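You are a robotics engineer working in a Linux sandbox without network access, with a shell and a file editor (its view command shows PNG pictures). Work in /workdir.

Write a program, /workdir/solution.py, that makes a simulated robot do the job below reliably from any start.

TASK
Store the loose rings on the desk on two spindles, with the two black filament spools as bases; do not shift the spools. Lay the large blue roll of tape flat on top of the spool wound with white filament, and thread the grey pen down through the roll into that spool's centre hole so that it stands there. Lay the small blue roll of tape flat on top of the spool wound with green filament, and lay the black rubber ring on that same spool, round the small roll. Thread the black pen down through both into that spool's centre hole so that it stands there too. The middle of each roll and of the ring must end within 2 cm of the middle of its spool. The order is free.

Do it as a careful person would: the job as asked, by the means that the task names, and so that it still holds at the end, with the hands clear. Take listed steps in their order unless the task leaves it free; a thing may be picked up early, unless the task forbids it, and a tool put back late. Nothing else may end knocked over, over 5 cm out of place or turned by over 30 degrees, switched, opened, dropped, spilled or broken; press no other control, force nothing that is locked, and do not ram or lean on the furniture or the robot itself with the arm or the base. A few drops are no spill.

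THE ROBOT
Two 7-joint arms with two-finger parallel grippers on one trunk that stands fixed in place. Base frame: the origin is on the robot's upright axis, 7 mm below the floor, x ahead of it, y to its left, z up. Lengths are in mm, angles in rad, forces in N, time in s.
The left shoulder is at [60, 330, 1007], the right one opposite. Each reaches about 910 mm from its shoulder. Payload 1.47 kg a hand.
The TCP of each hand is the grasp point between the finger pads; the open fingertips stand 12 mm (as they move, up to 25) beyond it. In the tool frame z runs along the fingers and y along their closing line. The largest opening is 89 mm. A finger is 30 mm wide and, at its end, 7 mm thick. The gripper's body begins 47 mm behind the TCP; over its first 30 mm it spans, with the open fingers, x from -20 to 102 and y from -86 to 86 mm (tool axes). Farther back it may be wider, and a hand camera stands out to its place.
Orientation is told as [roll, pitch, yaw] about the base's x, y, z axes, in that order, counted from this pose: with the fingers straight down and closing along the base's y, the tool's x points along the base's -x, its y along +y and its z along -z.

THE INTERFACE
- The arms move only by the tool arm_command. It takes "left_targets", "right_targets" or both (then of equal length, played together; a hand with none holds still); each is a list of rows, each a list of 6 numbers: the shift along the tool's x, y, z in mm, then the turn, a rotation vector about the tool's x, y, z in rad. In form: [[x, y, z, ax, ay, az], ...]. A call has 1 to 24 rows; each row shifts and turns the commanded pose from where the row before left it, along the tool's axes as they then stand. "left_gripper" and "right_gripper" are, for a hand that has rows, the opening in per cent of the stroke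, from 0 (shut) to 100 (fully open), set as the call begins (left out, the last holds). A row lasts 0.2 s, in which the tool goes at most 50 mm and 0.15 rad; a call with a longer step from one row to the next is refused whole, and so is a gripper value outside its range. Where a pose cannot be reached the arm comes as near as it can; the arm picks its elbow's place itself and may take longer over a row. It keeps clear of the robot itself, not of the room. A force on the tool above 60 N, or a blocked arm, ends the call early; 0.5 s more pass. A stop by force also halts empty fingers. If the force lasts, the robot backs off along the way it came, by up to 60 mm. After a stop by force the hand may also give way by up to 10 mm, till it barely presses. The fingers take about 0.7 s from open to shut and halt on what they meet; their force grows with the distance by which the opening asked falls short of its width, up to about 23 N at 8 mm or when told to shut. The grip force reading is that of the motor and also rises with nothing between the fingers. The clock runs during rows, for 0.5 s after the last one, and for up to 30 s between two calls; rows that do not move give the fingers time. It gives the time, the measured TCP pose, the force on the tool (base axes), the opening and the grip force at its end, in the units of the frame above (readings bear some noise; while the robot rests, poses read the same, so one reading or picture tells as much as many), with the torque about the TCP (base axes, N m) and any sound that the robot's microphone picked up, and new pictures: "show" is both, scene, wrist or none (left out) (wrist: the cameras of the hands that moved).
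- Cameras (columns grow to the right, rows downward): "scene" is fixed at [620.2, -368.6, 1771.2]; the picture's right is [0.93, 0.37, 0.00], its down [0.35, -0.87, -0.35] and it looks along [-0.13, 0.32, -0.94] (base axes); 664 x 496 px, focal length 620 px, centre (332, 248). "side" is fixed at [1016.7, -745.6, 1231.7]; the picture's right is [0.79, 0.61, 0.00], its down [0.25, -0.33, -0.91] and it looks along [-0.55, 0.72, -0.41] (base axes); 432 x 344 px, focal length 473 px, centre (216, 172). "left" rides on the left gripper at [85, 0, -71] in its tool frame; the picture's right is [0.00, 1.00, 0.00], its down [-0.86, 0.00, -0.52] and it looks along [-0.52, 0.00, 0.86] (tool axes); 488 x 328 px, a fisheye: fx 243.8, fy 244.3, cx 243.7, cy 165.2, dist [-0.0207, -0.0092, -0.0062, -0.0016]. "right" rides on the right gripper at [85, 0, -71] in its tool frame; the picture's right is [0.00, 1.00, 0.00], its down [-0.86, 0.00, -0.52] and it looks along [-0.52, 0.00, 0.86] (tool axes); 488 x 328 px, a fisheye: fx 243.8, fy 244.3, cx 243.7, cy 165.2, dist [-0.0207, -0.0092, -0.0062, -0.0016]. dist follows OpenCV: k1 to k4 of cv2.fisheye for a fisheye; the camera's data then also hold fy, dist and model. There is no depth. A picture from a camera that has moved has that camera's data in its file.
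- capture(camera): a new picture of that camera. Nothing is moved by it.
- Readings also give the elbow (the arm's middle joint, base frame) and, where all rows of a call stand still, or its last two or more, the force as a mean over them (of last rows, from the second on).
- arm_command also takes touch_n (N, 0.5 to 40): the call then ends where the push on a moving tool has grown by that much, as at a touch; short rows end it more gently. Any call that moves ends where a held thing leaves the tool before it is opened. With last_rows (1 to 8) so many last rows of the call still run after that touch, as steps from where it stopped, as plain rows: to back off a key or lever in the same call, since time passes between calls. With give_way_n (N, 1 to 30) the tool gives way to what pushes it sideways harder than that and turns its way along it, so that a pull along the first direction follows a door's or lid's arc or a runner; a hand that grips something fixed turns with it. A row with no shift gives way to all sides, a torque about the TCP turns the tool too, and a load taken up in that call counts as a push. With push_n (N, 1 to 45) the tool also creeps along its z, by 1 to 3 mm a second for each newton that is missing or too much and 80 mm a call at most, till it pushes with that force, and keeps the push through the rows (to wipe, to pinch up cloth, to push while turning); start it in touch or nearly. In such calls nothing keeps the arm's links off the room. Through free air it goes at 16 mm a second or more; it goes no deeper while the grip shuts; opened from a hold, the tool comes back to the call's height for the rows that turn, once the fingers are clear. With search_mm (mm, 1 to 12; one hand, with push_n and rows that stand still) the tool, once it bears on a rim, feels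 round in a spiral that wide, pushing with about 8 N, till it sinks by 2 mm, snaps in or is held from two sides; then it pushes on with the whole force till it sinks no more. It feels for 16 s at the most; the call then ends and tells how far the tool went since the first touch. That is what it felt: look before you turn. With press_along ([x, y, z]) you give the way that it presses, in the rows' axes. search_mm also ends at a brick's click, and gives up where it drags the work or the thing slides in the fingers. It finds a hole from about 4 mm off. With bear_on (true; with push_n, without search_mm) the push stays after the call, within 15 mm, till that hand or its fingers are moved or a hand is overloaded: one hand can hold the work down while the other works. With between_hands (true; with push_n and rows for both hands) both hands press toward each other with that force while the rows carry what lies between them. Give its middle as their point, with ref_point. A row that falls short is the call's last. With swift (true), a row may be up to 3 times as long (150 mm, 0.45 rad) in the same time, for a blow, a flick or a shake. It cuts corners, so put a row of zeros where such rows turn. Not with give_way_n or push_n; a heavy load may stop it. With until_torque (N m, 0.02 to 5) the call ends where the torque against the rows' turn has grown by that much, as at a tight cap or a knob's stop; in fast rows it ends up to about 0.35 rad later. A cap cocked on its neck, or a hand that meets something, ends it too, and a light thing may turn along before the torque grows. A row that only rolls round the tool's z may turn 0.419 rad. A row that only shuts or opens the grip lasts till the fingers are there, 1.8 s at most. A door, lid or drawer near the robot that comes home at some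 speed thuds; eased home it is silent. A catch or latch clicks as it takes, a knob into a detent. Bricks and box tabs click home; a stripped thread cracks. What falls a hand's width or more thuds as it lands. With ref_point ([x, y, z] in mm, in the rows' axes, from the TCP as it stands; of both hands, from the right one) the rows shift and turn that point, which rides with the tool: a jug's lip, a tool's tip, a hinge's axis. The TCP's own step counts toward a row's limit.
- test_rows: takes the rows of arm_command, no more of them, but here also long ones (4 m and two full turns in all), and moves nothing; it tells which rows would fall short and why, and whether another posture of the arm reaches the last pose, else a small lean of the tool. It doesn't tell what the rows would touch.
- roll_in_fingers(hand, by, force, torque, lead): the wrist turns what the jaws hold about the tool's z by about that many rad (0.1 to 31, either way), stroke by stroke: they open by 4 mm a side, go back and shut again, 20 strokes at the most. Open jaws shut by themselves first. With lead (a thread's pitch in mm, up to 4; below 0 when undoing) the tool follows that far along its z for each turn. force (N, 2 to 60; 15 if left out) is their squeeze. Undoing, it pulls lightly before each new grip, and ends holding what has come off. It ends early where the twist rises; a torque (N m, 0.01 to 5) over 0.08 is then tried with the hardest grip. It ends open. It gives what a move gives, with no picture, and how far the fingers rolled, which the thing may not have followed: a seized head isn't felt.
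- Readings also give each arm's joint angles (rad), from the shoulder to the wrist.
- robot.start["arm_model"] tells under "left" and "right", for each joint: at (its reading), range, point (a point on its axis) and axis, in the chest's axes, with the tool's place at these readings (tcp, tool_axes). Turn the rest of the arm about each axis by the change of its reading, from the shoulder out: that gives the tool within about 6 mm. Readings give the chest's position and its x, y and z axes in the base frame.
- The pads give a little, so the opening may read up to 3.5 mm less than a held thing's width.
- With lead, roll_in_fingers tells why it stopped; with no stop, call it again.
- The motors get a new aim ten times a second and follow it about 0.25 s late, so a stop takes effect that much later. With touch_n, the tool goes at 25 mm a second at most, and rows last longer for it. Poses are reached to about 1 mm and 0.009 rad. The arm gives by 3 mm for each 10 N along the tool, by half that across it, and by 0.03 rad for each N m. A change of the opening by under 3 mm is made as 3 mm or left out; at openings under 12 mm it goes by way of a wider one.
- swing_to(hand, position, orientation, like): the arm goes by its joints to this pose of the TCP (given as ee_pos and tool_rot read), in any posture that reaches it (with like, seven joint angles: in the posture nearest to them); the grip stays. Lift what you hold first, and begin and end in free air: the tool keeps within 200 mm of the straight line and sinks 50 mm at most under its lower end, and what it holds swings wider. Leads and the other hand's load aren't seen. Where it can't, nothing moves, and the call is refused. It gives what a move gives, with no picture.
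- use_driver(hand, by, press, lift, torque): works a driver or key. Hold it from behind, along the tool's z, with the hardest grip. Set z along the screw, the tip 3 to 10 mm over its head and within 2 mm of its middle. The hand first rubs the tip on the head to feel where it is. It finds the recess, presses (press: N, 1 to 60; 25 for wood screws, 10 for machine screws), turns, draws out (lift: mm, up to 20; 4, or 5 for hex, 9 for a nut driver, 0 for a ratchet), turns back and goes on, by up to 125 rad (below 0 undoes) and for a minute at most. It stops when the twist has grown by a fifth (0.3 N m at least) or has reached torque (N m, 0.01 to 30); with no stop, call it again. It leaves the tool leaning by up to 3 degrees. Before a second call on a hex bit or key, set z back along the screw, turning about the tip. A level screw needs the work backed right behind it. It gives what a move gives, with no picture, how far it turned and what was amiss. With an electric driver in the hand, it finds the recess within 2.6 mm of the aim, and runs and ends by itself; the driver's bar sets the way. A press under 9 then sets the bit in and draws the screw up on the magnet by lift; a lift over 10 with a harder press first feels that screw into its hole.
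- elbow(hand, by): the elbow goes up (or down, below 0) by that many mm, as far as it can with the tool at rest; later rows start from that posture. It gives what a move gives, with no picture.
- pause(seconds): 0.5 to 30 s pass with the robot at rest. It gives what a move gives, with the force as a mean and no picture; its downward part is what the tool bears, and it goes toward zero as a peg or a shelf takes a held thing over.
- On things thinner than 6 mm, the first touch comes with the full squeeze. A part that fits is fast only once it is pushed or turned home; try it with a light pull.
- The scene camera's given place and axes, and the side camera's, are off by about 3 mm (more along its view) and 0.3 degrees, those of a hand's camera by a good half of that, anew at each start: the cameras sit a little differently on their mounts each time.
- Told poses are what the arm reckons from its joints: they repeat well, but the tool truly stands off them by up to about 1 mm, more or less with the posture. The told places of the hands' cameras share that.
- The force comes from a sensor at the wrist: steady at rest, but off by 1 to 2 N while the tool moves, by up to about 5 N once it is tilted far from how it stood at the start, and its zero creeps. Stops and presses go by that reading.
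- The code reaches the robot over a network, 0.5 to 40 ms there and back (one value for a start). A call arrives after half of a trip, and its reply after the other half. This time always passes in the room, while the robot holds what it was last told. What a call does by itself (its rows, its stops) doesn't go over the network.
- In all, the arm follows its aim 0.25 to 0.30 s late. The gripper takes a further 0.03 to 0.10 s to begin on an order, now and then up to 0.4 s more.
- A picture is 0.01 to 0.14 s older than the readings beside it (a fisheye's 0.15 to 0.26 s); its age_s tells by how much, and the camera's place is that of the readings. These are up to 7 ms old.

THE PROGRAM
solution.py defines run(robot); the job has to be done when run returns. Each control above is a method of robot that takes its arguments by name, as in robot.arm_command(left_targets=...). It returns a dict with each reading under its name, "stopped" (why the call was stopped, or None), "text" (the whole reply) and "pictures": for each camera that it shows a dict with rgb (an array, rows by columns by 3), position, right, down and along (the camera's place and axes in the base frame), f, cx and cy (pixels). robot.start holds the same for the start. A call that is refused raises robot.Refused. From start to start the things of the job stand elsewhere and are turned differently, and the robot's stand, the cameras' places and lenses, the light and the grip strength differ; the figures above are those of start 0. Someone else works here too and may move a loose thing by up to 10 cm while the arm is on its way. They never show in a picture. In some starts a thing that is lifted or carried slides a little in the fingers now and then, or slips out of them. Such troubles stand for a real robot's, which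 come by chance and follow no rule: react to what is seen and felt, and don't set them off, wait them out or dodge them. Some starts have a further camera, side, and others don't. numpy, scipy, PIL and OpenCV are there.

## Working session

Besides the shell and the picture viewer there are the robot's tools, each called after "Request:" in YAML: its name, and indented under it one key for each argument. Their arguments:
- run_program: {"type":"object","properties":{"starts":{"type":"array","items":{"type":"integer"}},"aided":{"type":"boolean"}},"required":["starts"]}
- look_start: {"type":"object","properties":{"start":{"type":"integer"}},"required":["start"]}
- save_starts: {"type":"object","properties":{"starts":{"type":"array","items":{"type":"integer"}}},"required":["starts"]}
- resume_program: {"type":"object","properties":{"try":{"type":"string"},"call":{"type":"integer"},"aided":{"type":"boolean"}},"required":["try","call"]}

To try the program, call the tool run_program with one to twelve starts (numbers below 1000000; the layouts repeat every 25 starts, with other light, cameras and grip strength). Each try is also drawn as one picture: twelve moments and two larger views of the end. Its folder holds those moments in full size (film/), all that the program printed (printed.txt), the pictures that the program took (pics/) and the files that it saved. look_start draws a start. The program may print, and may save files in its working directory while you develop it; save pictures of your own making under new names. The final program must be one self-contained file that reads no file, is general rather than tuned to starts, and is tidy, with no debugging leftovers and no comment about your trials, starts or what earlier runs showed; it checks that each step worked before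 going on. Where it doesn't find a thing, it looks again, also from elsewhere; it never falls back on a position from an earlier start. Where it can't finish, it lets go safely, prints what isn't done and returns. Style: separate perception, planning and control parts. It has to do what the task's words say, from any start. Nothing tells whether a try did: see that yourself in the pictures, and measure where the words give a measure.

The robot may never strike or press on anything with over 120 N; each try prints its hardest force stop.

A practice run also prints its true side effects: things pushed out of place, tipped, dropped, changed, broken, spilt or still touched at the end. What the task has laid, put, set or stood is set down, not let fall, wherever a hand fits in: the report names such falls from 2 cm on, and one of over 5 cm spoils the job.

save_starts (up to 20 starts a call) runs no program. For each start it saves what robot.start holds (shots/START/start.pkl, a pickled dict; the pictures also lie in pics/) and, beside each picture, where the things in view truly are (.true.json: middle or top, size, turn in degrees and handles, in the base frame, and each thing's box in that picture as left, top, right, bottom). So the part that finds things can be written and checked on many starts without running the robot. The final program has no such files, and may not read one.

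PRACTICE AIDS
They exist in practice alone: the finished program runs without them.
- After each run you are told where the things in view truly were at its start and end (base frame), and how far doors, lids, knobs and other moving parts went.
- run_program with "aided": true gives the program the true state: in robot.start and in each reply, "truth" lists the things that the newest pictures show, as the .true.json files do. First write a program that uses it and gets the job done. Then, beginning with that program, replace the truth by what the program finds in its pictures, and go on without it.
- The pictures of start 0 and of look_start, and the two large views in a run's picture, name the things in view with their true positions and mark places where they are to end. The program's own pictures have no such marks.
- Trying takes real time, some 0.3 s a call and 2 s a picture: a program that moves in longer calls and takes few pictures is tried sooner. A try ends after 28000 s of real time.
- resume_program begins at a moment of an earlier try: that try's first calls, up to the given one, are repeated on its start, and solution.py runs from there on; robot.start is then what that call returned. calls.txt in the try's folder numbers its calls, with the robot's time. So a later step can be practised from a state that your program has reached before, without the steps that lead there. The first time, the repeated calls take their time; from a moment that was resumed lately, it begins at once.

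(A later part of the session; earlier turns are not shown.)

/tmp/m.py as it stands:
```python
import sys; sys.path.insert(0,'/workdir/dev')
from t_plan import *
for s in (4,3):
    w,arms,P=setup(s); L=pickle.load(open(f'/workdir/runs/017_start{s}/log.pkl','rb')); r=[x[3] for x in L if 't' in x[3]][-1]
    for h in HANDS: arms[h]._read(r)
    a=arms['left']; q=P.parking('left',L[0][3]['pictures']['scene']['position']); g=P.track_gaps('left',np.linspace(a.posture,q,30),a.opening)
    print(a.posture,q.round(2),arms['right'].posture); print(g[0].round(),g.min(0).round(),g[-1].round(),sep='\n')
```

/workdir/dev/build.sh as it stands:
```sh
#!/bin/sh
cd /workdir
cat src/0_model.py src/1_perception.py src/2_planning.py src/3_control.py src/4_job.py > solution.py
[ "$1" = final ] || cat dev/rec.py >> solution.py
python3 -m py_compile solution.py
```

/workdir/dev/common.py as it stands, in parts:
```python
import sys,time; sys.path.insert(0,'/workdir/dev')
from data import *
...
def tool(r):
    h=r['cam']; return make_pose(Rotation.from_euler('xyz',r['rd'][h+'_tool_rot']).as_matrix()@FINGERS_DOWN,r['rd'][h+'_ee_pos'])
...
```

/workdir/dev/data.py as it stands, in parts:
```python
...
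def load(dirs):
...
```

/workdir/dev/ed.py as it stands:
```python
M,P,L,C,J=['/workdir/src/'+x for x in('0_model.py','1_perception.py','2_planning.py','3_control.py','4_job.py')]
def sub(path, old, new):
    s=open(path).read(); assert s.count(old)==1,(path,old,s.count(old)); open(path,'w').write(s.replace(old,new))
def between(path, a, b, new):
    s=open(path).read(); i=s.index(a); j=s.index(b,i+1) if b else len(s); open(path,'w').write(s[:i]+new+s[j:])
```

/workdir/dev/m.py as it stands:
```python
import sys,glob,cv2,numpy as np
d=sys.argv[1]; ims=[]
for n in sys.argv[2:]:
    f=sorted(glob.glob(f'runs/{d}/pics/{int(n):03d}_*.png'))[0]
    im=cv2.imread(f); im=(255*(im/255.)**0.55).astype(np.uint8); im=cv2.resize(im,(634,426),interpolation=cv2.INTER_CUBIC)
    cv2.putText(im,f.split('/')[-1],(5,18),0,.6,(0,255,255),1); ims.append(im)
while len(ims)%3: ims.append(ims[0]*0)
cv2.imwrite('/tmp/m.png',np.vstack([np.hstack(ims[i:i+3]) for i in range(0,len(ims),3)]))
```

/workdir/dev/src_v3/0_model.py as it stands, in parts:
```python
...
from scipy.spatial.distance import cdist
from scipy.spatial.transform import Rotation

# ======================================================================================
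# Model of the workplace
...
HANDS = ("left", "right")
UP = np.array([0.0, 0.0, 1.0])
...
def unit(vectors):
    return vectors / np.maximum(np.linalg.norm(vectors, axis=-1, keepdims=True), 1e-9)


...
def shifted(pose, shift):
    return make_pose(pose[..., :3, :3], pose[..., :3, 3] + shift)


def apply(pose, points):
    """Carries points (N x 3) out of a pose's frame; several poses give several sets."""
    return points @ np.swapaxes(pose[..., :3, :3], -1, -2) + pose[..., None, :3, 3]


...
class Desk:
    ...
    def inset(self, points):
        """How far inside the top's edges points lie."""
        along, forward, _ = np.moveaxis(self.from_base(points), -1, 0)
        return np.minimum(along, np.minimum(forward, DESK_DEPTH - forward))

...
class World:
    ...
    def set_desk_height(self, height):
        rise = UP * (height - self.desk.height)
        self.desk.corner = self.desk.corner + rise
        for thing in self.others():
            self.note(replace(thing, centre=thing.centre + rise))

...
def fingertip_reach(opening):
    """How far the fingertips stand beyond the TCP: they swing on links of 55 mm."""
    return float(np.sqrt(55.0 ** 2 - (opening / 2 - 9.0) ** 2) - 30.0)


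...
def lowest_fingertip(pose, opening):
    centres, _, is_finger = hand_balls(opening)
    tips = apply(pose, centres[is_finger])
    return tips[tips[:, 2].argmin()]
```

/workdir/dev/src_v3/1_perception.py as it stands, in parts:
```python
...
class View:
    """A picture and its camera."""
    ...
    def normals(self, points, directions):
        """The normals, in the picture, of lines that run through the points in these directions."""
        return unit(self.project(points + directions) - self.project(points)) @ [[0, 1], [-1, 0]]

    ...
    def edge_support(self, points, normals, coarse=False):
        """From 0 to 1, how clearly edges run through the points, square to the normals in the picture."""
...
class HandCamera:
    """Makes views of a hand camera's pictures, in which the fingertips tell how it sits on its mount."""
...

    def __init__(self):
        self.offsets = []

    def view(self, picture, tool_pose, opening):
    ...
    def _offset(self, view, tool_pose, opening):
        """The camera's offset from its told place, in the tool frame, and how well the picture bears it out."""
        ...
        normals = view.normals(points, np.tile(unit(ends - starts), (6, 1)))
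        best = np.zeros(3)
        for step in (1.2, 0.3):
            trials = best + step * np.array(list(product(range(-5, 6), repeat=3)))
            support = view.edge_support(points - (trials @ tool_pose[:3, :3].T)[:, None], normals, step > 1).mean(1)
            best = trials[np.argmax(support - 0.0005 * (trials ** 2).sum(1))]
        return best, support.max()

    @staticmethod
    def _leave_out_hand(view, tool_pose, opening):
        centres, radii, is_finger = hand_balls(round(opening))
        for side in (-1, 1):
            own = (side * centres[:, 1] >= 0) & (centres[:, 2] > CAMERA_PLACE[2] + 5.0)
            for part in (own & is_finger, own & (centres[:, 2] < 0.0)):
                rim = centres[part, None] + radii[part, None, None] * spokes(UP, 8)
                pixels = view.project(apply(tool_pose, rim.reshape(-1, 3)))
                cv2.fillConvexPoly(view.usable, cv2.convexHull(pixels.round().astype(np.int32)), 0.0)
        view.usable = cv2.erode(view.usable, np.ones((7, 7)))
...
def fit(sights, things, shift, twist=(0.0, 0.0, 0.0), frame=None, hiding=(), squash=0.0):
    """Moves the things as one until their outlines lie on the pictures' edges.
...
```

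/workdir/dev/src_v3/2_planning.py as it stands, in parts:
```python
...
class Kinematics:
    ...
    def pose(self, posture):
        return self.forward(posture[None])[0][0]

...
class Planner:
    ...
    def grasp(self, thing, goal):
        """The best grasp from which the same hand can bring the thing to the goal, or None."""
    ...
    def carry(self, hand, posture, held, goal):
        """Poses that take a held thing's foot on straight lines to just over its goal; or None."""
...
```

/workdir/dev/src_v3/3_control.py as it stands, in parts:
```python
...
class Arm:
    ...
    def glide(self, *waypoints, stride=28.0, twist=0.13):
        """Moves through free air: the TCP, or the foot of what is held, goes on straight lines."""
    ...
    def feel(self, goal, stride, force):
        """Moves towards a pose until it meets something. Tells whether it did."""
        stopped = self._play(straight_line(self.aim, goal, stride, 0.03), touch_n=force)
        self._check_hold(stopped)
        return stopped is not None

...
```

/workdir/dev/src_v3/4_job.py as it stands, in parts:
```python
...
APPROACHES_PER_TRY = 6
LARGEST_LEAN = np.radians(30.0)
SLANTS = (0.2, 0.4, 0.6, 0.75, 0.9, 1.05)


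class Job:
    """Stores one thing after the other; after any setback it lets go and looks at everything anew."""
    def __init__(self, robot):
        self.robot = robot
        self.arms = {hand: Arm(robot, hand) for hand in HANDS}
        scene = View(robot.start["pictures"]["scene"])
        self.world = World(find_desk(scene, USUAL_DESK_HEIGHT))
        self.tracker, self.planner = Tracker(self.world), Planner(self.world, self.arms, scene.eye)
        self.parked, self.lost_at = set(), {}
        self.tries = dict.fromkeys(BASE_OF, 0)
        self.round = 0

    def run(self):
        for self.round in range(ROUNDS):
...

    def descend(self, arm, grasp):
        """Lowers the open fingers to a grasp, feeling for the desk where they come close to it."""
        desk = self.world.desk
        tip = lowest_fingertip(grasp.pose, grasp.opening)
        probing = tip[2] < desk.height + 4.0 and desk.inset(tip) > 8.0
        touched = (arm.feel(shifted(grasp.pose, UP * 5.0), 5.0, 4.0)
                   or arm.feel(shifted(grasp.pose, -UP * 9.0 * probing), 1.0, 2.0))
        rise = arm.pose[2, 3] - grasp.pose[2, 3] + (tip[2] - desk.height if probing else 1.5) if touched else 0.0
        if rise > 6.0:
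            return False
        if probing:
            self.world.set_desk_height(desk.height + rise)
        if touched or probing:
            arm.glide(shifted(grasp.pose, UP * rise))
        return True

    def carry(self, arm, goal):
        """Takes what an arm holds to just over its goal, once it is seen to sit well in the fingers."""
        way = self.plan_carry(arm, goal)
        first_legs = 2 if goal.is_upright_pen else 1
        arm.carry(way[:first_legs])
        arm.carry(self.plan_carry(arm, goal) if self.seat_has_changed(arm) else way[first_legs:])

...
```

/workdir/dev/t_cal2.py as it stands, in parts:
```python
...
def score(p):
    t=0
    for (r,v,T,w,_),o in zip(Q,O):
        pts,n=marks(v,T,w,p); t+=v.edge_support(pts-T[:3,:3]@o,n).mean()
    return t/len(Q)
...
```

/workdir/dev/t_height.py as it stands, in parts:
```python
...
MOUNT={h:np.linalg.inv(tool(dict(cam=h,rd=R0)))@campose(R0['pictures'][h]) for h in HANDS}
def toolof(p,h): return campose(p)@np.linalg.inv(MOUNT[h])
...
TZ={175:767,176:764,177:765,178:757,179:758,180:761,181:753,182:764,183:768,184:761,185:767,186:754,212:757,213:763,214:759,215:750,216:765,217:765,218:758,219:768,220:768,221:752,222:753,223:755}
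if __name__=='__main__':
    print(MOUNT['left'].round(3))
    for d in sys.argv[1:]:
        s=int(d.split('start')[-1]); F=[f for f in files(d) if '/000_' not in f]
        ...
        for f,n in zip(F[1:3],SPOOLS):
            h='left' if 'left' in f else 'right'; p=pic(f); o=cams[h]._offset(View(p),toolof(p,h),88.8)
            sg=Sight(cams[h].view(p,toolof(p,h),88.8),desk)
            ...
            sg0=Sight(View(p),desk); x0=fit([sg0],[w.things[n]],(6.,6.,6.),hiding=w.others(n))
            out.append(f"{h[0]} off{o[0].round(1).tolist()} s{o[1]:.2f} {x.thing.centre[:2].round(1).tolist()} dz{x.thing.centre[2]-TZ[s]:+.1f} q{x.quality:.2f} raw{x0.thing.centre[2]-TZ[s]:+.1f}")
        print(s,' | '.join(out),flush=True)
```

```bash
cd /workdir && cat dev/lean.py; ls runs/050_start215/pics | grep png | sort -n | tr '\n' ' '; ls runs | tr '\n' ' '; grep -l "lean" runs/*/solution.py | wc -l
```

```text
# ---- development: pens set down askew, to practise the straightening ----
_release=Job.release
def _askew(self,arm):
    n=arm.held.name
    if n in PENS and self.tries[n]==1 and self.world.is_stored(n) and arm.is_gripping:
        rng=np.random.default_rng(int(arm.pose[0,3]*100)); d=spokes(UP,72)[rng.integers(72)]
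        f=arm.held.moved(arm.aim).foot; Rm=turn(d,.12); arm.glide(make_pose(Rm,f-Rm@f+UP)@arm.aim)
        h=arm.held; arm.held=None; arm.set_opening(89); arm.rest(1); arm.glide(*way_out(arm.aim)); return
    _release(self,arm)
Job.release=_askew
000_left.png 000_right.png 000_scene.png 000_side.png 004_scene.png 008_left.png 011_left.png 018_right.png 021_right.png 026_right.png 032_right.png 036_right.png 047_right.png 052_right.png 055_right.png 061_right.png 067_right.png 071_right.png 083_right.png 089_left.png 093_left.png 097_left.png 103_left.png 107_left.png 117_left.png 123_right.png 127_right.png 132_right.png 141_right.png 145_right.png 157_right.png 161_right.png 165_right.png 170_right.png 178_right.png 183_right.png 194_right.png 196_scene.png 199_left.png 202_left.png 206_left.png 210_right.png 214_right.png 217_right.png 002_start0 003_start0 004_start0 005_start0 005_start4 006_start1 006_start11 006_start12 006_start13 006_start2 006_start3 006_start5 006_start7 007_start3 008_start13 009_start13 010_start0 010_start1 010_start13 010_start4 011_start13 012_start13 013_start13 014_start13 015_start12 016_start0 016_start2 017_start1 017_start11 017_start13 017_start3 017_start4 017_start5 018_start1 018_start3 018_start4 018_start6 018_start7 018_start8 019_start8 020_start8 021_start10 021_start12 021_start14 021_start8 021_start9 022_start12 023_start27 023_start28 023_start30 023_start31 023_start32 023_start33 023_start34 023_start35 024_start50 024_start51 024_start52 024_start53 024_start54 024_start55 025_start53 026_start53 027_start50 027_start51 027_start52 027_start54 027_start56 027_start57 028_start58 028_start59 028_start60 028_start61 029_start75 029_start76 029_start77 029_start78 029_start79 029_start80 029_start81 029_start82 029_start85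 029_start87 029_start88 029_start89 030_start100 030_start101 030_start105 030_start112 031_start125 031_start130 031_start133 031_start137 032_start151 032_start152 032_start153 032_start154 032_start156 032_start157 032_start159 032_start160 032_start161 032_start162 032_start163 032_start164 033_start15 033_start16 033_start17 033_start18 033_start19 033_start20 033_start21 033_start22 033_start23 033_start24 035_start16 035_start41 035_start66 035_start91 036_start188 036_start189 036_start190 036_start191 036_start192 036_start193 036_start194 036_start195 036_start196 036_start197 036_start198 036_start199 037_start190 038_start190 039_start190 040_start190 041_start190 042_start190 043_start190 044_start190 045_start190 046_start190 047_start188 047_start190 047_start192 047_start195 047_start197 048_start188 048_start190 048_start191 048_start192 048_start195 048_start199 049_start175 049_start176 049_start177 049_start178 049_start179 049_start180 049_start181 049_start182 049_start183 049_start184 049_start185 049_start186 050_start212 050_start213 050_start214 050_start215 050_start216 050_start217 050_start218 050_start219 050_start220 050_start221 050_start222 050_start223 165
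```

```bash
cd /workdir && python dev/m.py 050_start215 132 141 145 157 210 214 217 206 194; sed -n 100,140p runs/050_start215/calls.txt | tr '\n' ';'
```

```text
100 148.2 s arm_command;101 149.2 s pause;102 149.2 s capture;103 151.3 s arm_command;104 152.3 s pause;105 152.3 s capture;106 154.2 s arm_command;107 156.5 s arm_command;108 157.7 s arm_command;109 158.7 s pause;110 158.7 s capture;111 160.0 s arm_command;112 161.0 s arm_command;113 162.2 s arm_command;114 167.7 s arm_command;115 168.7 s arm_command;116 169.7 s pause;117 169.7 s capture;118 171.4 s arm_command;119 173.6 s arm_command;120 174.6 s pause;121 174.6 s capture;122 176.0 s arm_command;123 181.4 s arm_command;124 182.2 s arm_command;125 184.8 s arm_command;126 185.7 s arm_command;127 187.8 s pause;128 188.9 s arm_command;129 191.5 s arm_command;130 192.5 s pause;131 192.5 s capture;132 197.8 s swing_to;133 198.8 s arm_command;134 199.8 s pause;135 199.8 s capture;136 201.6 s arm_command;137 202.6 s pause;138 202.6 s capture;139 204.7 s arm_command;140 206.9 s arm_command;
```

View /tmp/m.png

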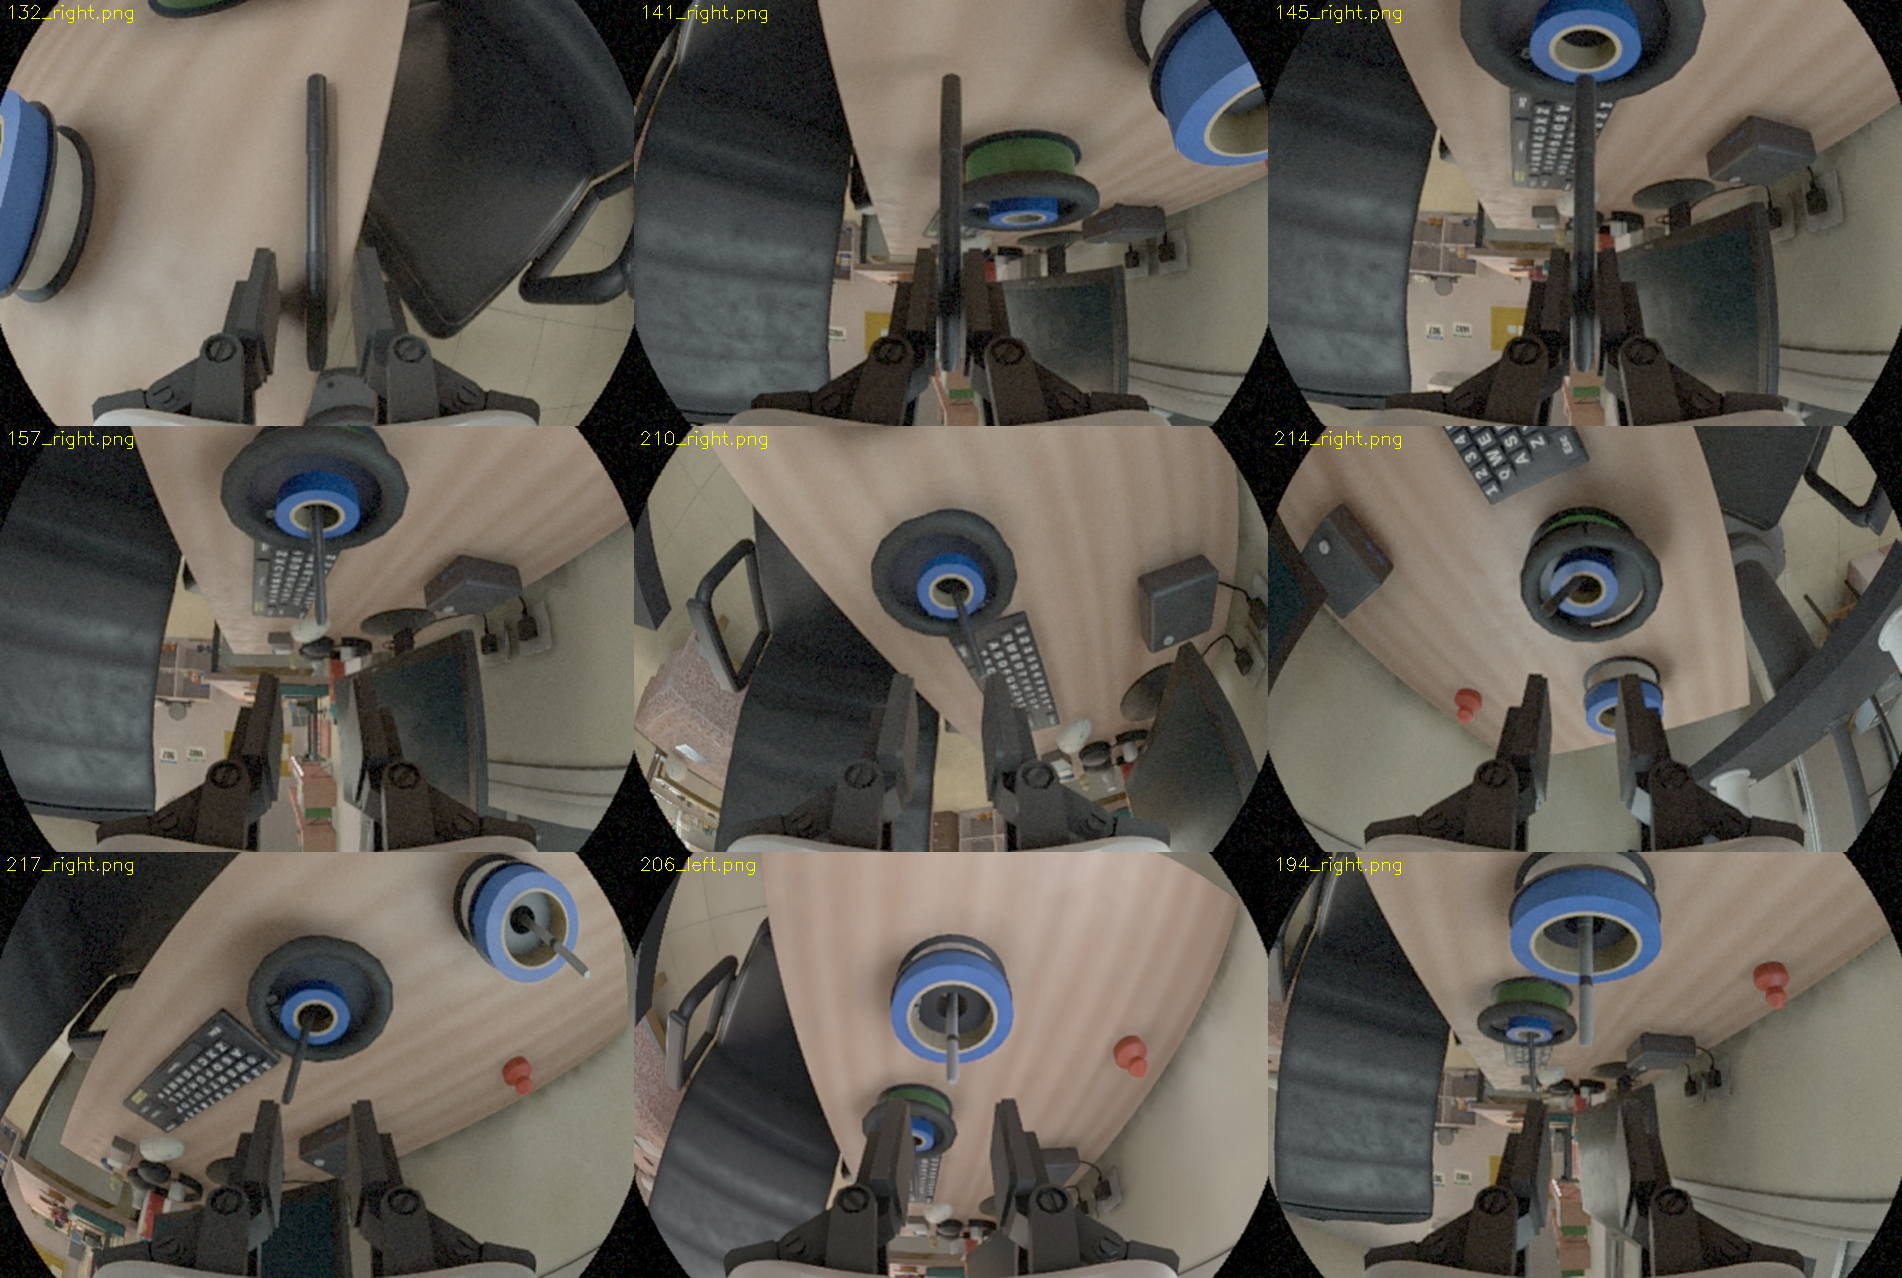

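```bash
cd /workdir && python - <<'E'
exec(open('dev/ed.py').read())
sub(J,'''SLANTS = (0.2, 0.4, 0.6, 0.75, 0.9, 1.05)
''','''SLANTS = (0.2, 0.4, 0.6, 0.75, 0.9, 1.05)
# How far off the desk's height may be when the last touch bore it out, and otherwise.
DESK_FELT, DESK_UNSURE = 6.0, 13.0
''')
sub(J,'''        self.round = 0

''','''        self.round, self.desk_leeway = 0, DESK_UNSURE

''')
between(J,'    def descend(self, arm, grasp):','    def carry(self, arm, goal):','''    def descend(self, arm, grasp):
        """Lowers the open fingers to a grasp, feeling for the desk where they come close to it."""
        desk, leeway = self.world.desk, self.desk_leeway
        tip = lowest_fingertip(grasp.pose, grasp.opening)
        probing = tip[2] < desk.height + 4.0 and desk.inset(tip) > 8.0
        touched = (arm.feel(shifted(grasp.pose, UP * leeway), 5.0, 4.0)
                   or arm.feel(shifted(grasp.pose, -UP * (leeway + 3.0) * probing), 1.0, 2.0))
        rise = arm.pose[2, 3] - grasp.pose[2, 3] + (tip[2] - desk.height if probing else 1.5) if touched else 0.0
        if probing:
            self.desk_leeway = DESK_FELT if touched and rise <= leeway else DESK_UNSURE
        if rise > (leeway if probing else DESK_FELT):
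            return False
        if probing:
            self.world.set_desk_height(desk.height + rise)
        if touched or probing:
            arm.glide(shifted(grasp.pose, UP * rise))
        return True

''')
E
dev/build.sh; grep -o "(Job,'[^']*'" dev/rec.py
```

```text
(Job,'survey look_for store pick_up descend put_down lower let_go'
```

Request:
run_program:
  starts: [218]
  aided: true

```text
start 218: the program ran to its end; ended at 354 s after 238 calls; force stops 0; side effects: none; picture: runs/051_start218/film.png
truly, at the start (base frame, mm): masking tape middle [638.0, 309.0, 751.0], turned 57.0 degrees; filament spool middle [620.0, 54.0, 758.0], turned 54.0 degrees; pen middle [395.0, -16.0, 743.0], turned 81.0 degrees; insulating tape middle [497.0, 194.0, 748.0], turned -38.0 degrees; filament spool middle [668.0, -167.0, 758.0], turned -40.0 degrees; ball stand middle [862.0, 82.0, 748.0], turned -48.0 degrees; pen middle [496.0, -162.0, 743.0], turned -18.0 degrees; keyboard esc key middle [730.0, -271.0, 753.0], slid to -0.0 (shut 0.0, open 3.0); keyboard letter z key middle [754.0, -266.0, 753.0], slid to -0.0 (shut 0.0, open 3.0); keyboard letter a key middle [763.0, -247.0, 753.0], slid to -0.0 (shut 0.0, open 3.0); keyboard letter x key middle [767.0, -280.0, 753.0], slid to -0.0 (shut 0.0, open 3.0); keyboard letter q key middle [773.0, -229.0, 753.0], slid to -0.0 (shut 0.0, open 3.0); keyboard letter s key middle [776.0, -261.0, 753.0], slid to -0.0 (shut 0.0, open 3.0); keyboard letter c key middle [780.0, -294.0, 753.0], slid to -0.0 (shut 0.0, open 3.0); keyboard letter w key middle [786.0, -243.0, 753.0], slid to -0.0 (shut 0.0, open 3.0); keyboard one key middle [782.0, -210.0, 753.0], slid to -0.0 (shut 0.0,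 open 3.0)
truly, at the end (base frame, mm): masking tape middle [619.0, 52.0, 791.0], turned 31.0 degrees; filament spool middle [620.0, 54.0, 758.0], turned 54.0 degrees; pen middle [622.0, 53.0, 808.0], turned -160.0 degrees; insulating tape middle [667.0, -167.0, 788.0], turned -65.0 degrees; filament spool middle [668.0, -167.0, 758.0], turned -40.0 degrees; ball stand middle [658.0, -168.0, 788.0], turned -95.0 degrees; pen middle [668.0, -166.0, 808.0], turned 150.0 degrees; flannel shirt middle [366.0, 684.0, 1438.0], turned -44.0 degrees
truly, parts that move: keyboard esc key slides from 0 (shut) to 3 (open) mm: -0 at the start, -0 to -0 on the way, -0 at the end; keyboard letter z key slides from 0 (shut) to 3 (open) mm: -0 at the start, -0 to -0 on the way, -0 at the end; keyboard letter a key slides from 0 (shut) to 3 (open) mm: -0 at the start, -0 to -0 on the way, -0 at the end; keyboard letter x key slides from 0 (shut) to 3 (open) mm: -0 at the start, -0 to -0 on the way, -0 at the end; keyboard letter q key slides from 0 (shut) to 3 (open) mm: -0 at the start, -0 to -0 on the way, -0 at the end; keyboard letter s key slides from 0 (shut) to 3 (open) mm: -0 at the start, -0 to -0 on the way, -0 at the end; keyboard letter c key slides from 0 (shut) to 3 (open) mm: -0 at the start, -0 to -0 on the way, -0 at the end; keyboard letter w key slides from 0 (shut) to 3 (open) mm: -0 at the start, -0 to -0 on the way, -0 at the end
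Setback: the small roll slipped.
```

```bash
cd /workdir && grep -n "set_desk_height\|descend" runs/051_start218/trace.txt | cut -c1-140; cat dev/calls.py; cat > dev/t_vol.py <<'E'
# support volumes of the hand cameras' offsets in all logged pictures
import sys; sys.path.insert(0,'/workdir/dev')
from common import *
G=np.array(list(product(np.arange(-12,13)*0.6,repeat=3)))
def volume(view,pose,opening):
    edges=HandCamera.FINGERTIP_EDGES+[0.0,opening/2,fingertip_reach(opening)]
    starts,ends=np.moveaxis(apply(pose,np.concatenate([edges,edges*[1,-1,1]])),1,0)
    points=np.concatenate(np.linspace(starts,ends,6)); normals=view.normals(points,np.tile(unit(ends-starts),(6,1)))
    return view.edge_support(points-(G@pose[:3,:3].T)[:,None],normals).mean(1).astype(np.float16)
if __name__=='__main__':
    out=[]
    for d in sys.argv[2:]:
        for r in load([d]):
            if r['cam'] not in HANDS or sum(o['dir']==d and o['cam']==r['cam'] for o in out)>=16: continue
            v=View(r['pic']); p=tool(r); w=r['rd'][r['cam']+'_width']
            t=time.time(); vol=volume(v,p,w); t=time.time()-t
            out.append(dict(dir=d,cam=r['cam'],i=r['i'],w=w,old=HandCamera()._offset(v,p,w),vol=vol,mount=(np.linalg.inv(p)@np.r_[v.eye,1])[:3],t=t))
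    pickle.dump(out,open(sys.argv[1],'wb'))
E
export OMP_NUM_THREADS=1; time (python dev/t_vol.py /tmp/v1.pkl runs/029_* runs/048_* runs/051_* runs/035_* & python dev/t_vol.py /tmp/v2.pkl runs/032_* runs/023_* runs/027_*; wait)
```

```text
18:9   set_desk_height [730.99] -> None 0.0s
48:30   descend [G(right cost0.2 lean0 o84 [483.0, 134.0, 757.0])] -> True 0.0s
79:67   descend [G(right cost0.4 lean0 o84 [484.0, 133.0, 757.0])] -> True 0.0s
100:97    set_desk_height [738.85] -> None 0.0s
101:98   descend [G(left cost4.3 lean28 o42 [819.0, 43.0, 762.0])] -> True 0.0s
124:127   descend [G(left cost0.3 lean0 o42 [593.0, 295.0, 769.0])] -> True 0.0s
144:156    set_desk_height [737.58] -> None 0.0s
145:157   descend [G(right cost1.6 lean45 o28 [450.0, -149.0, 768.0])] -> True 0.0s
164:190    set_desk_height [738.58] -> None 0.0s
165:191   descend [G(left cost1.0 lean45 o28 [404.0, 30.0, 766.0])] -> True 0.0s
import sys,pickle; sys.path.insert(0,'/workdir/dev')
from tr import *
d=sys.argv[1]; a,b=map(int,sys.argv[2:4]); L=pickle.load(open(d+'/log.pkl','rb')); T=truths(L)
for i in range(a,min(b+1,len(L))):
    n,tag,k,r=L[i]
    if n in('capture',): continue
    h=k.get('hand') or ('left' if 'left_targets' in k else 'right' if 'right_targets' in k else None)
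    ch=[f"{m}{np.array(t['centre']).astype(int).tolist()}t{t['tilt']:.0f}".replace(', ',',') for m,t in T[i].items() if m in T[i-1] and (np.abs(np.subtract(t['centre'],T[i-1][m]['centre'])).max()>1 or abs(t['tilt']-T[i-1][m]['tilt'])>1)]
    if h: print(i,r['t'],'<'.join([x for x in tag.split('<') if x[:1] not in '_'][:2]),h[0],np.round(r[h+'_ee_pos']).astype(int),'w',r[h+'_width'],'g',r[h+'_finger_force'],'F',np.round(r[h+'_ft_force']).astype(int),(r['stopped'] or '')[11:65].replace(f'({h} hand)',''),*ch)
    elif ch: print(i,n,*ch)
real	1m53.349s
user	3m8.096s
sys	0m21.154s
```

```bash
cd /workdir && cat > /tmp/e.py <<'E'
import sys; sys.path.insert(0,'/workdir/dev')
from t_vol import *
V=pickle.load(open('/tmp/v1.pkl','rb'))+pickle.load(open('/tmp/v2.pkl','rb'))
print('time',np.mean([v['t'] for v in V]))
by={}
for v in V: by.setdefault((v['dir'],v['cam']),[]).append(v)
print('mounts',[np.mean([v['mount'] for v in vs],0).round(1).tolist() for vs in list(by.values())[:8]])
by={k:vs for k,vs in by.items() if len(vs)>=10}
pri=(G**2).sum(1)
def soft(score,T):
    w=np.exp((score-score.max())/T); return w@G/w.sum()
ref={k:soft(np.mean([v['vol'].astype(float) for v in vs],0),0.004) for k,vs in by.items()}
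R=np.array(list(ref.values())); print(len(R),'ref mean',R.mean(0).round(2),'sd',R.std(0).round(2),'max',np.abs(R).max(0).round(1))
Mo=np.array([np.mean([v['mount'] for v in vs],0) for vs in by.values()]); print('mount mean',Mo.mean(0).round(2),'sd',Mo.std(0).round(2),'sum mean',(Mo+R).mean(0).round(2),'sd',(Mo+R).std(0).round(2))
print([ (k,ref[k].round(1)) for k in ref if '218' in k[0]])
def report(name,f):
    s=name
    for n in (1,2,3,5,8):
        e=np.array([np.linalg.norm(f(vs[:n])-ref[k]) for k,vs in by.items()]); s+=f' | n{n} {e.mean():.2f} p90 {np.percentile(e,90):.1f} max {e.max():.1f}'
    print(s)
def old(vs):
    o=[v['old'][0] for v in vs if v['old'][1]>.38]; return np.median(o,0) if o else np.zeros(3)
report('old      ',old)
for p in (0.0005,0.001,0.002):
    report(f'max {p}',lambda vs:G[np.argmax(np.sum([v['vol'].astype(float) for v in vs],0)-p*pri)])
    report(f'soft {p}',lambda vs:soft(np.sum([v['vol'].astype(float) for v in vs],0)-p*pri,0.012))
E
OMP_NUM_THREADS=1 python /tmp/e.py
```

```text
time 0.1204467602545702
mounts [[86.1, -0.4, -69.7], [84.1, 1.5, -70.9], [84.0, 1.5, -70.9], [84.5, 1.5, -70.6], [86.0, -0.3, -69.6], [84.1, 1.4, -70.9], [86.2, -0.4, -69.6], [84.1, 1.4, -70.8]]
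82 ref mean [-0.34 -0.37 -0.85] sd [1.76 1.18 1.83] max [5.  3.  5.1]
mount mean [ 85.14   0.56 -70.23] sd [1.03 0.86 0.57] sum mean [ 84.8    0.19 -71.07] sd [1.49 0.97 1.76]
[(('runs/051_start218', 'right'), array([ 1.5,  2.4, -5.1])), (('runs/051_start218', 'left'), array([ 0.3,  0.6, -2.9]))]
old       | n1 1.49 p90 3.1 max 5.9 | n2 1.18 p90 2.8 max 5.9 | n3 0.73 p90 1.1 max 3.0 | n5 0.57 p90 1.0 max 3.0 | n8 0.49 p90 0.8 max 1.9
max 0.0005 | n1 0.98 p90 1.8 max 3.8 | n2 0.89 p90 1.5 max 2.1 | n3 0.80 p90 1.4 max 2.1 | n5 0.72 p90 1.5 max 2.8 | n8 0.62 p90 1.2 max 2.8
soft 0.0005 | n1 0.76 p90 1.3 max 2.7 | n2 0.76 p90 1.2 max 1.9 | n3 0.67 p90 1.1 max 2.1 | n5 0.65 p90 1.4 max 2.4 | n8 0.54 p90 1.1 max 2.5
max 0.001 | n1 0.93 p90 1.7 max 3.8 | n2 0.90 p90 1.5 max 2.1 | n3 0.79 p90 1.4 max 2.1 | n5 0.70 p90 1.5 max 2.8 | n8 0.61 p90 1.2 max 2.8
soft 0.001 | n1 0.76 p90 1.3 max 2.1 | n2 0.75 p90 1.3 max 2.0 | n3 0.66 p90 1.1 max 2.1 | n5 0.65 p90 1.3 max 2.4 | n8 0.54 p90 1.1 max 2.5
max 0.002 | n1 0.89 p90 1.6 max 2.9 | n2 0.90 p90 1.6 max 2.5 | n3 0.77 p90 1.4 max 2.1 | n5 0.72 p90 1.6 max 2.8 | n8 0.58 p90 1.1 max 2.8
soft 0.002 | n1 0.79 p90 1.4 max 2.5 | n2 0.75 p90 1.3 max 2.0 | n3 0.66 p90 1.1 max 2.1 | n5 0.65 p90 1.3 max 2.3 | n8 0.53 p90 1.0 max 2.5
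```

```bash
cd /workdir && python - <<'E'
exec(open('dev/ed.py').read())
sub(M,'''from scipy.spatial.transform import Rotation
''','''from scipy.spatial.transform import Rotation
from scipy.special import softmax
''')
between(P,'''
    def __init__(self):
        self.offsets = []''','''    @staticmethod
    def _leave_out_hand''','''    # The offsets from its told place, in the tool frame, that the camera may have.
    OFFSETS = 0.6 * np.array(list(product(range(-12, 13), repeat=3)))

    def __init__(self):
        self.scores = -0.001 * (self.OFFSETS ** 2).sum(1)

    def view(self, picture, tool_pose, opening):
        view = View(picture)
        self.scores += self._support(view, tool_pose, opening)
        view.eye += tool_pose[:3, :3] @ (softmax(self.scores / 0.012) @ self.OFFSETS)
        self._leave_out_hand(view, tool_pose, opening)
        return view

    def _support(self, view, tool_pose, opening):
        """How well a picture bears out each of the offsets."""
        edges = self.FINGERTIP_EDGES + [0.0, opening / 2, fingertip_reach(opening)]
        starts, ends = np.moveaxis(apply(tool_pose, np.concatenate([edges, edges * [1, -1, 1]])), 1, 0)
        points = np.concatenate(np.linspace(starts, ends, 6))
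        normals = view.normals(points, np.tile(unit(ends - starts), (6, 1)))
        return view.edge_support(points - (self.OFFSETS @ tool_pose[:3, :3].T)[:, None], normals).mean(1)

''')
s=open('dev/t_height.py').read()
s=s.replace("; o=cams[h]._offset(View(p),toolof(p,h),88.8)","").replace("            x=fit(","            o=(softmax(cams[h].scores/.012)@HandCamera.OFFSETS,0); x=fit(",1).replace(" s{o[1]:.2f}","").replace("    print(MOUNT['left'].round(3))\n","")
open('dev/t_height.py','w').write(s)
E
export OMP_NUM_THREADS=1; (python dev/t_height.py runs/049_* > /tmp/a.txt 2>&1 &  python dev/t_height.py runs/050_* > /tmp/b.txt 2>&1; wait); cat /tmp/a.txt /tmp/b.txt
```

```text
175 r off[-3.6, 0.2, 1.1] [660.6, -220.8] dz-1.4 q0.98 raw-1.8 | r off[-3.8, 0.2, 1.6] [567.5, -78.7] dz-1.9 q1.00 raw-2.1
176 l off[2.2, -2.2, -1.6] [488.4, 410.3] dz-0.3 q0.96 raw-0.8 | l off[2.5, -1.9, -1.8] [648.4, 393.1] dz-1.1 q0.90 raw-1.6
177 r off[-1.3, -1.0, 0.1] [620.6, -76.2] dz-2.2 q0.98 raw-2.7 | r off[-1.2, -1.1, -0.3] [668.3, -277.1] dz-2.1 q0.93 raw-2.8
178 r off[-3.0, 1.8, 0.3] [587.5, -200.8] dz-1.4 q0.91 raw-2.3 | r off[-3.4, 1.7, 0.8] [584.3, 23.4] dz-0.7 q0.98 raw-1.3
179 r off[-0.1, 0.3, -2.5] [673.3, -135.3] dz-1.2 q0.99 raw-3.3 | r off[-0.2, 0.3, -2.2] [593.7, -17.1] dz-0.9 q1.00 raw-2.9
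180 r off[-1.5, 2.9, 0.8] [586.1, -67.0] dz-0.6 q1.00 raw-0.5 | r off[-1.8, 3.0, 1.4] [581.5, -334.9] dz-1.2 q0.99 raw-0.5
181 l off[0.6, -0.2, -1.4] [617.0, 72.4] dz+0.2 q0.98 raw-0.8 | l off[0.8, -0.3, -1.5] [669.3, -126.5] dz-0.5 q0.96 raw-1.5
182 r off[-0.5, 0.3, -4.5] [567.1, -61.3] dz-1.3 q0.99 raw-5.4 | r off[-0.4, 0.2, -4.2] [621.1, -245.6] dz-1.9 q0.95 raw-5.6
183 l off[0.6, -1.6, -0.3] [596.4, -46.9] dz-1.3 q0.96 raw-1.4 | l off[0.3, -1.7, -0.2] [593.5, -338.6] dz-1.7 q0.96 raw-1.8
184 r off[-3.0, 0.4, 0.2] [686.4, -182.5] dz-1.2 q0.99 raw-2.2 | r off[-3.1, 0.3, 0.2] [601.4, -47.4] dz-0.8 q1.00 raw-1.8
185 l off[-0.1, -0.2, -0.2] [633.7, 74.6] dz-1.9 q0.99 raw-2.2 | l off[-0.2, -0.1, -0.1] [717.8, -100.6] dz-2.7 q0.93 raw-2.9
186 l off[-1.2, -0.5, -0.1] [601.6, 18.6] dz-0.7 q1.00 raw-1.3 | l off[-1.1, -0.6, -0.3] [674.8, -145.9] dz-1.4 q0.98 raw-2.0
212 l off[0.6, -2.4, 0.9] [653.9, 58.5] dz-0.2 q1.00 raw+0.8 | l off[0.5, -2.4, 0.9] [665.0, -230.5] dz-0.2 q0.95 raw+0.8
213 r off[-3.2, 0.1, 0.2] [511.2, -134.4] dz-0.0 q0.98 raw-1.2 | r off[-3.1, 0.0, 0.1] [643.0, -322.7] dz-1.1 q0.92 raw-2.3
214 r off[-0.6, 1.2, -0.7] [572.3, -110.6] dz-0.9 q0.99 raw-1.8 | r off[-0.7, 1.2, -0.5] [486.4, 154.5] dz-0.7 q1.00 raw-1.4
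215 l off[-0.0, -1.3, 2.0] [562.3, -43.2] dz-0.3 q0.99 raw+1.3 | l off[-0.0, -1.2, 1.9] [676.0, -236.1] dz-1.3 q0.98 raw+0.4
216 r off[-1.2, 3.6, 0.5] [669.5, -209.6] dz-1.2 q0.99 raw-1.3 | r off[-1.2, 3.6, 0.4] [596.7, -76.1] dz-1.1 q0.99 raw-1.2
217 l off[-1.2, -2.3, 2.2] [683.4, 173.3] dz+1.0 q1.00 raw+2.5 | l off[-0.7, -2.4, 3.4] [534.3, 418.0] dz-0.6 q1.00 raw+2.0
218 r off[0.8, 2.4, -3.7] [667.6, -169.6] dz-4.2 q0.98 raw-7.0 | r off[0.5, 2.4, -3.9] [619.8, 51.2] dz-4.0 q1.00 raw-6.9
219 l off[-0.7, -1.5, 1.5] [687.7, 309.7] dz+0.5 q0.91 raw+1.4 | l off[-1.2, -1.8, 2.2] [534.7, 397.9] dz+0.4 q0.97 raw+1.9
220 l off[1.1, -1.5, 0.0] [566.0, 3.9] dz-1.1 q0.99 raw-0.7 | l off[1.2, -1.6, -0.1] [623.5, -159.3] dz-1.9 q0.93 raw-1.5
221 r off[-1.4, 0.4, -0.6] [693.7, -140.6] dz-0.6 q0.99 raw-1.8 | r off[-1.3, 0.4, -0.5] [654.0, 34.9] dz+0.0 q0.99 raw-1.0
222 l off[2.4, -2.5, -2.4] [549.3, 67.5] dz+0.4 q1.00 raw-0.7 | l off[2.0, -2.4, -2.4] [638.2, -150.2] dz+0.3 q0.95 raw-1.0
223 r off[-1.9, -0.4, -3.2] [616.6, -43.3] dz+1.2 q0.99 raw-2.4 | r off[-1.8, -0.6, -3.2] [681.5, -224.9] dz+0.5 q0.98 raw-3.0
```

```bash
cd /workdir && sed -i 's/^LARGEST_LEAN = np.radians(30.0)/LARGEST_LEAN = np.radians(15.0)/' src/4_job.py && cat src/0_model.py src/1_perception.py src/2_planning.py src/3_control.py src/4_job.py dev/lean.py dev/rec.py > solution.py && python -m py_compile solution.py; grep -l "_askew" runs/*/solution.py | tr '\n' ' '
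```

```text
runs/030_start100/solution.py runs/030_start101/solution.py runs/030_start105/solution.py runs/030_start112/solution.py runs/031_start125/solution.py runs/031_start130/solution.py runs/031_start133/solution.py runs/031_start137/solution.py 
```

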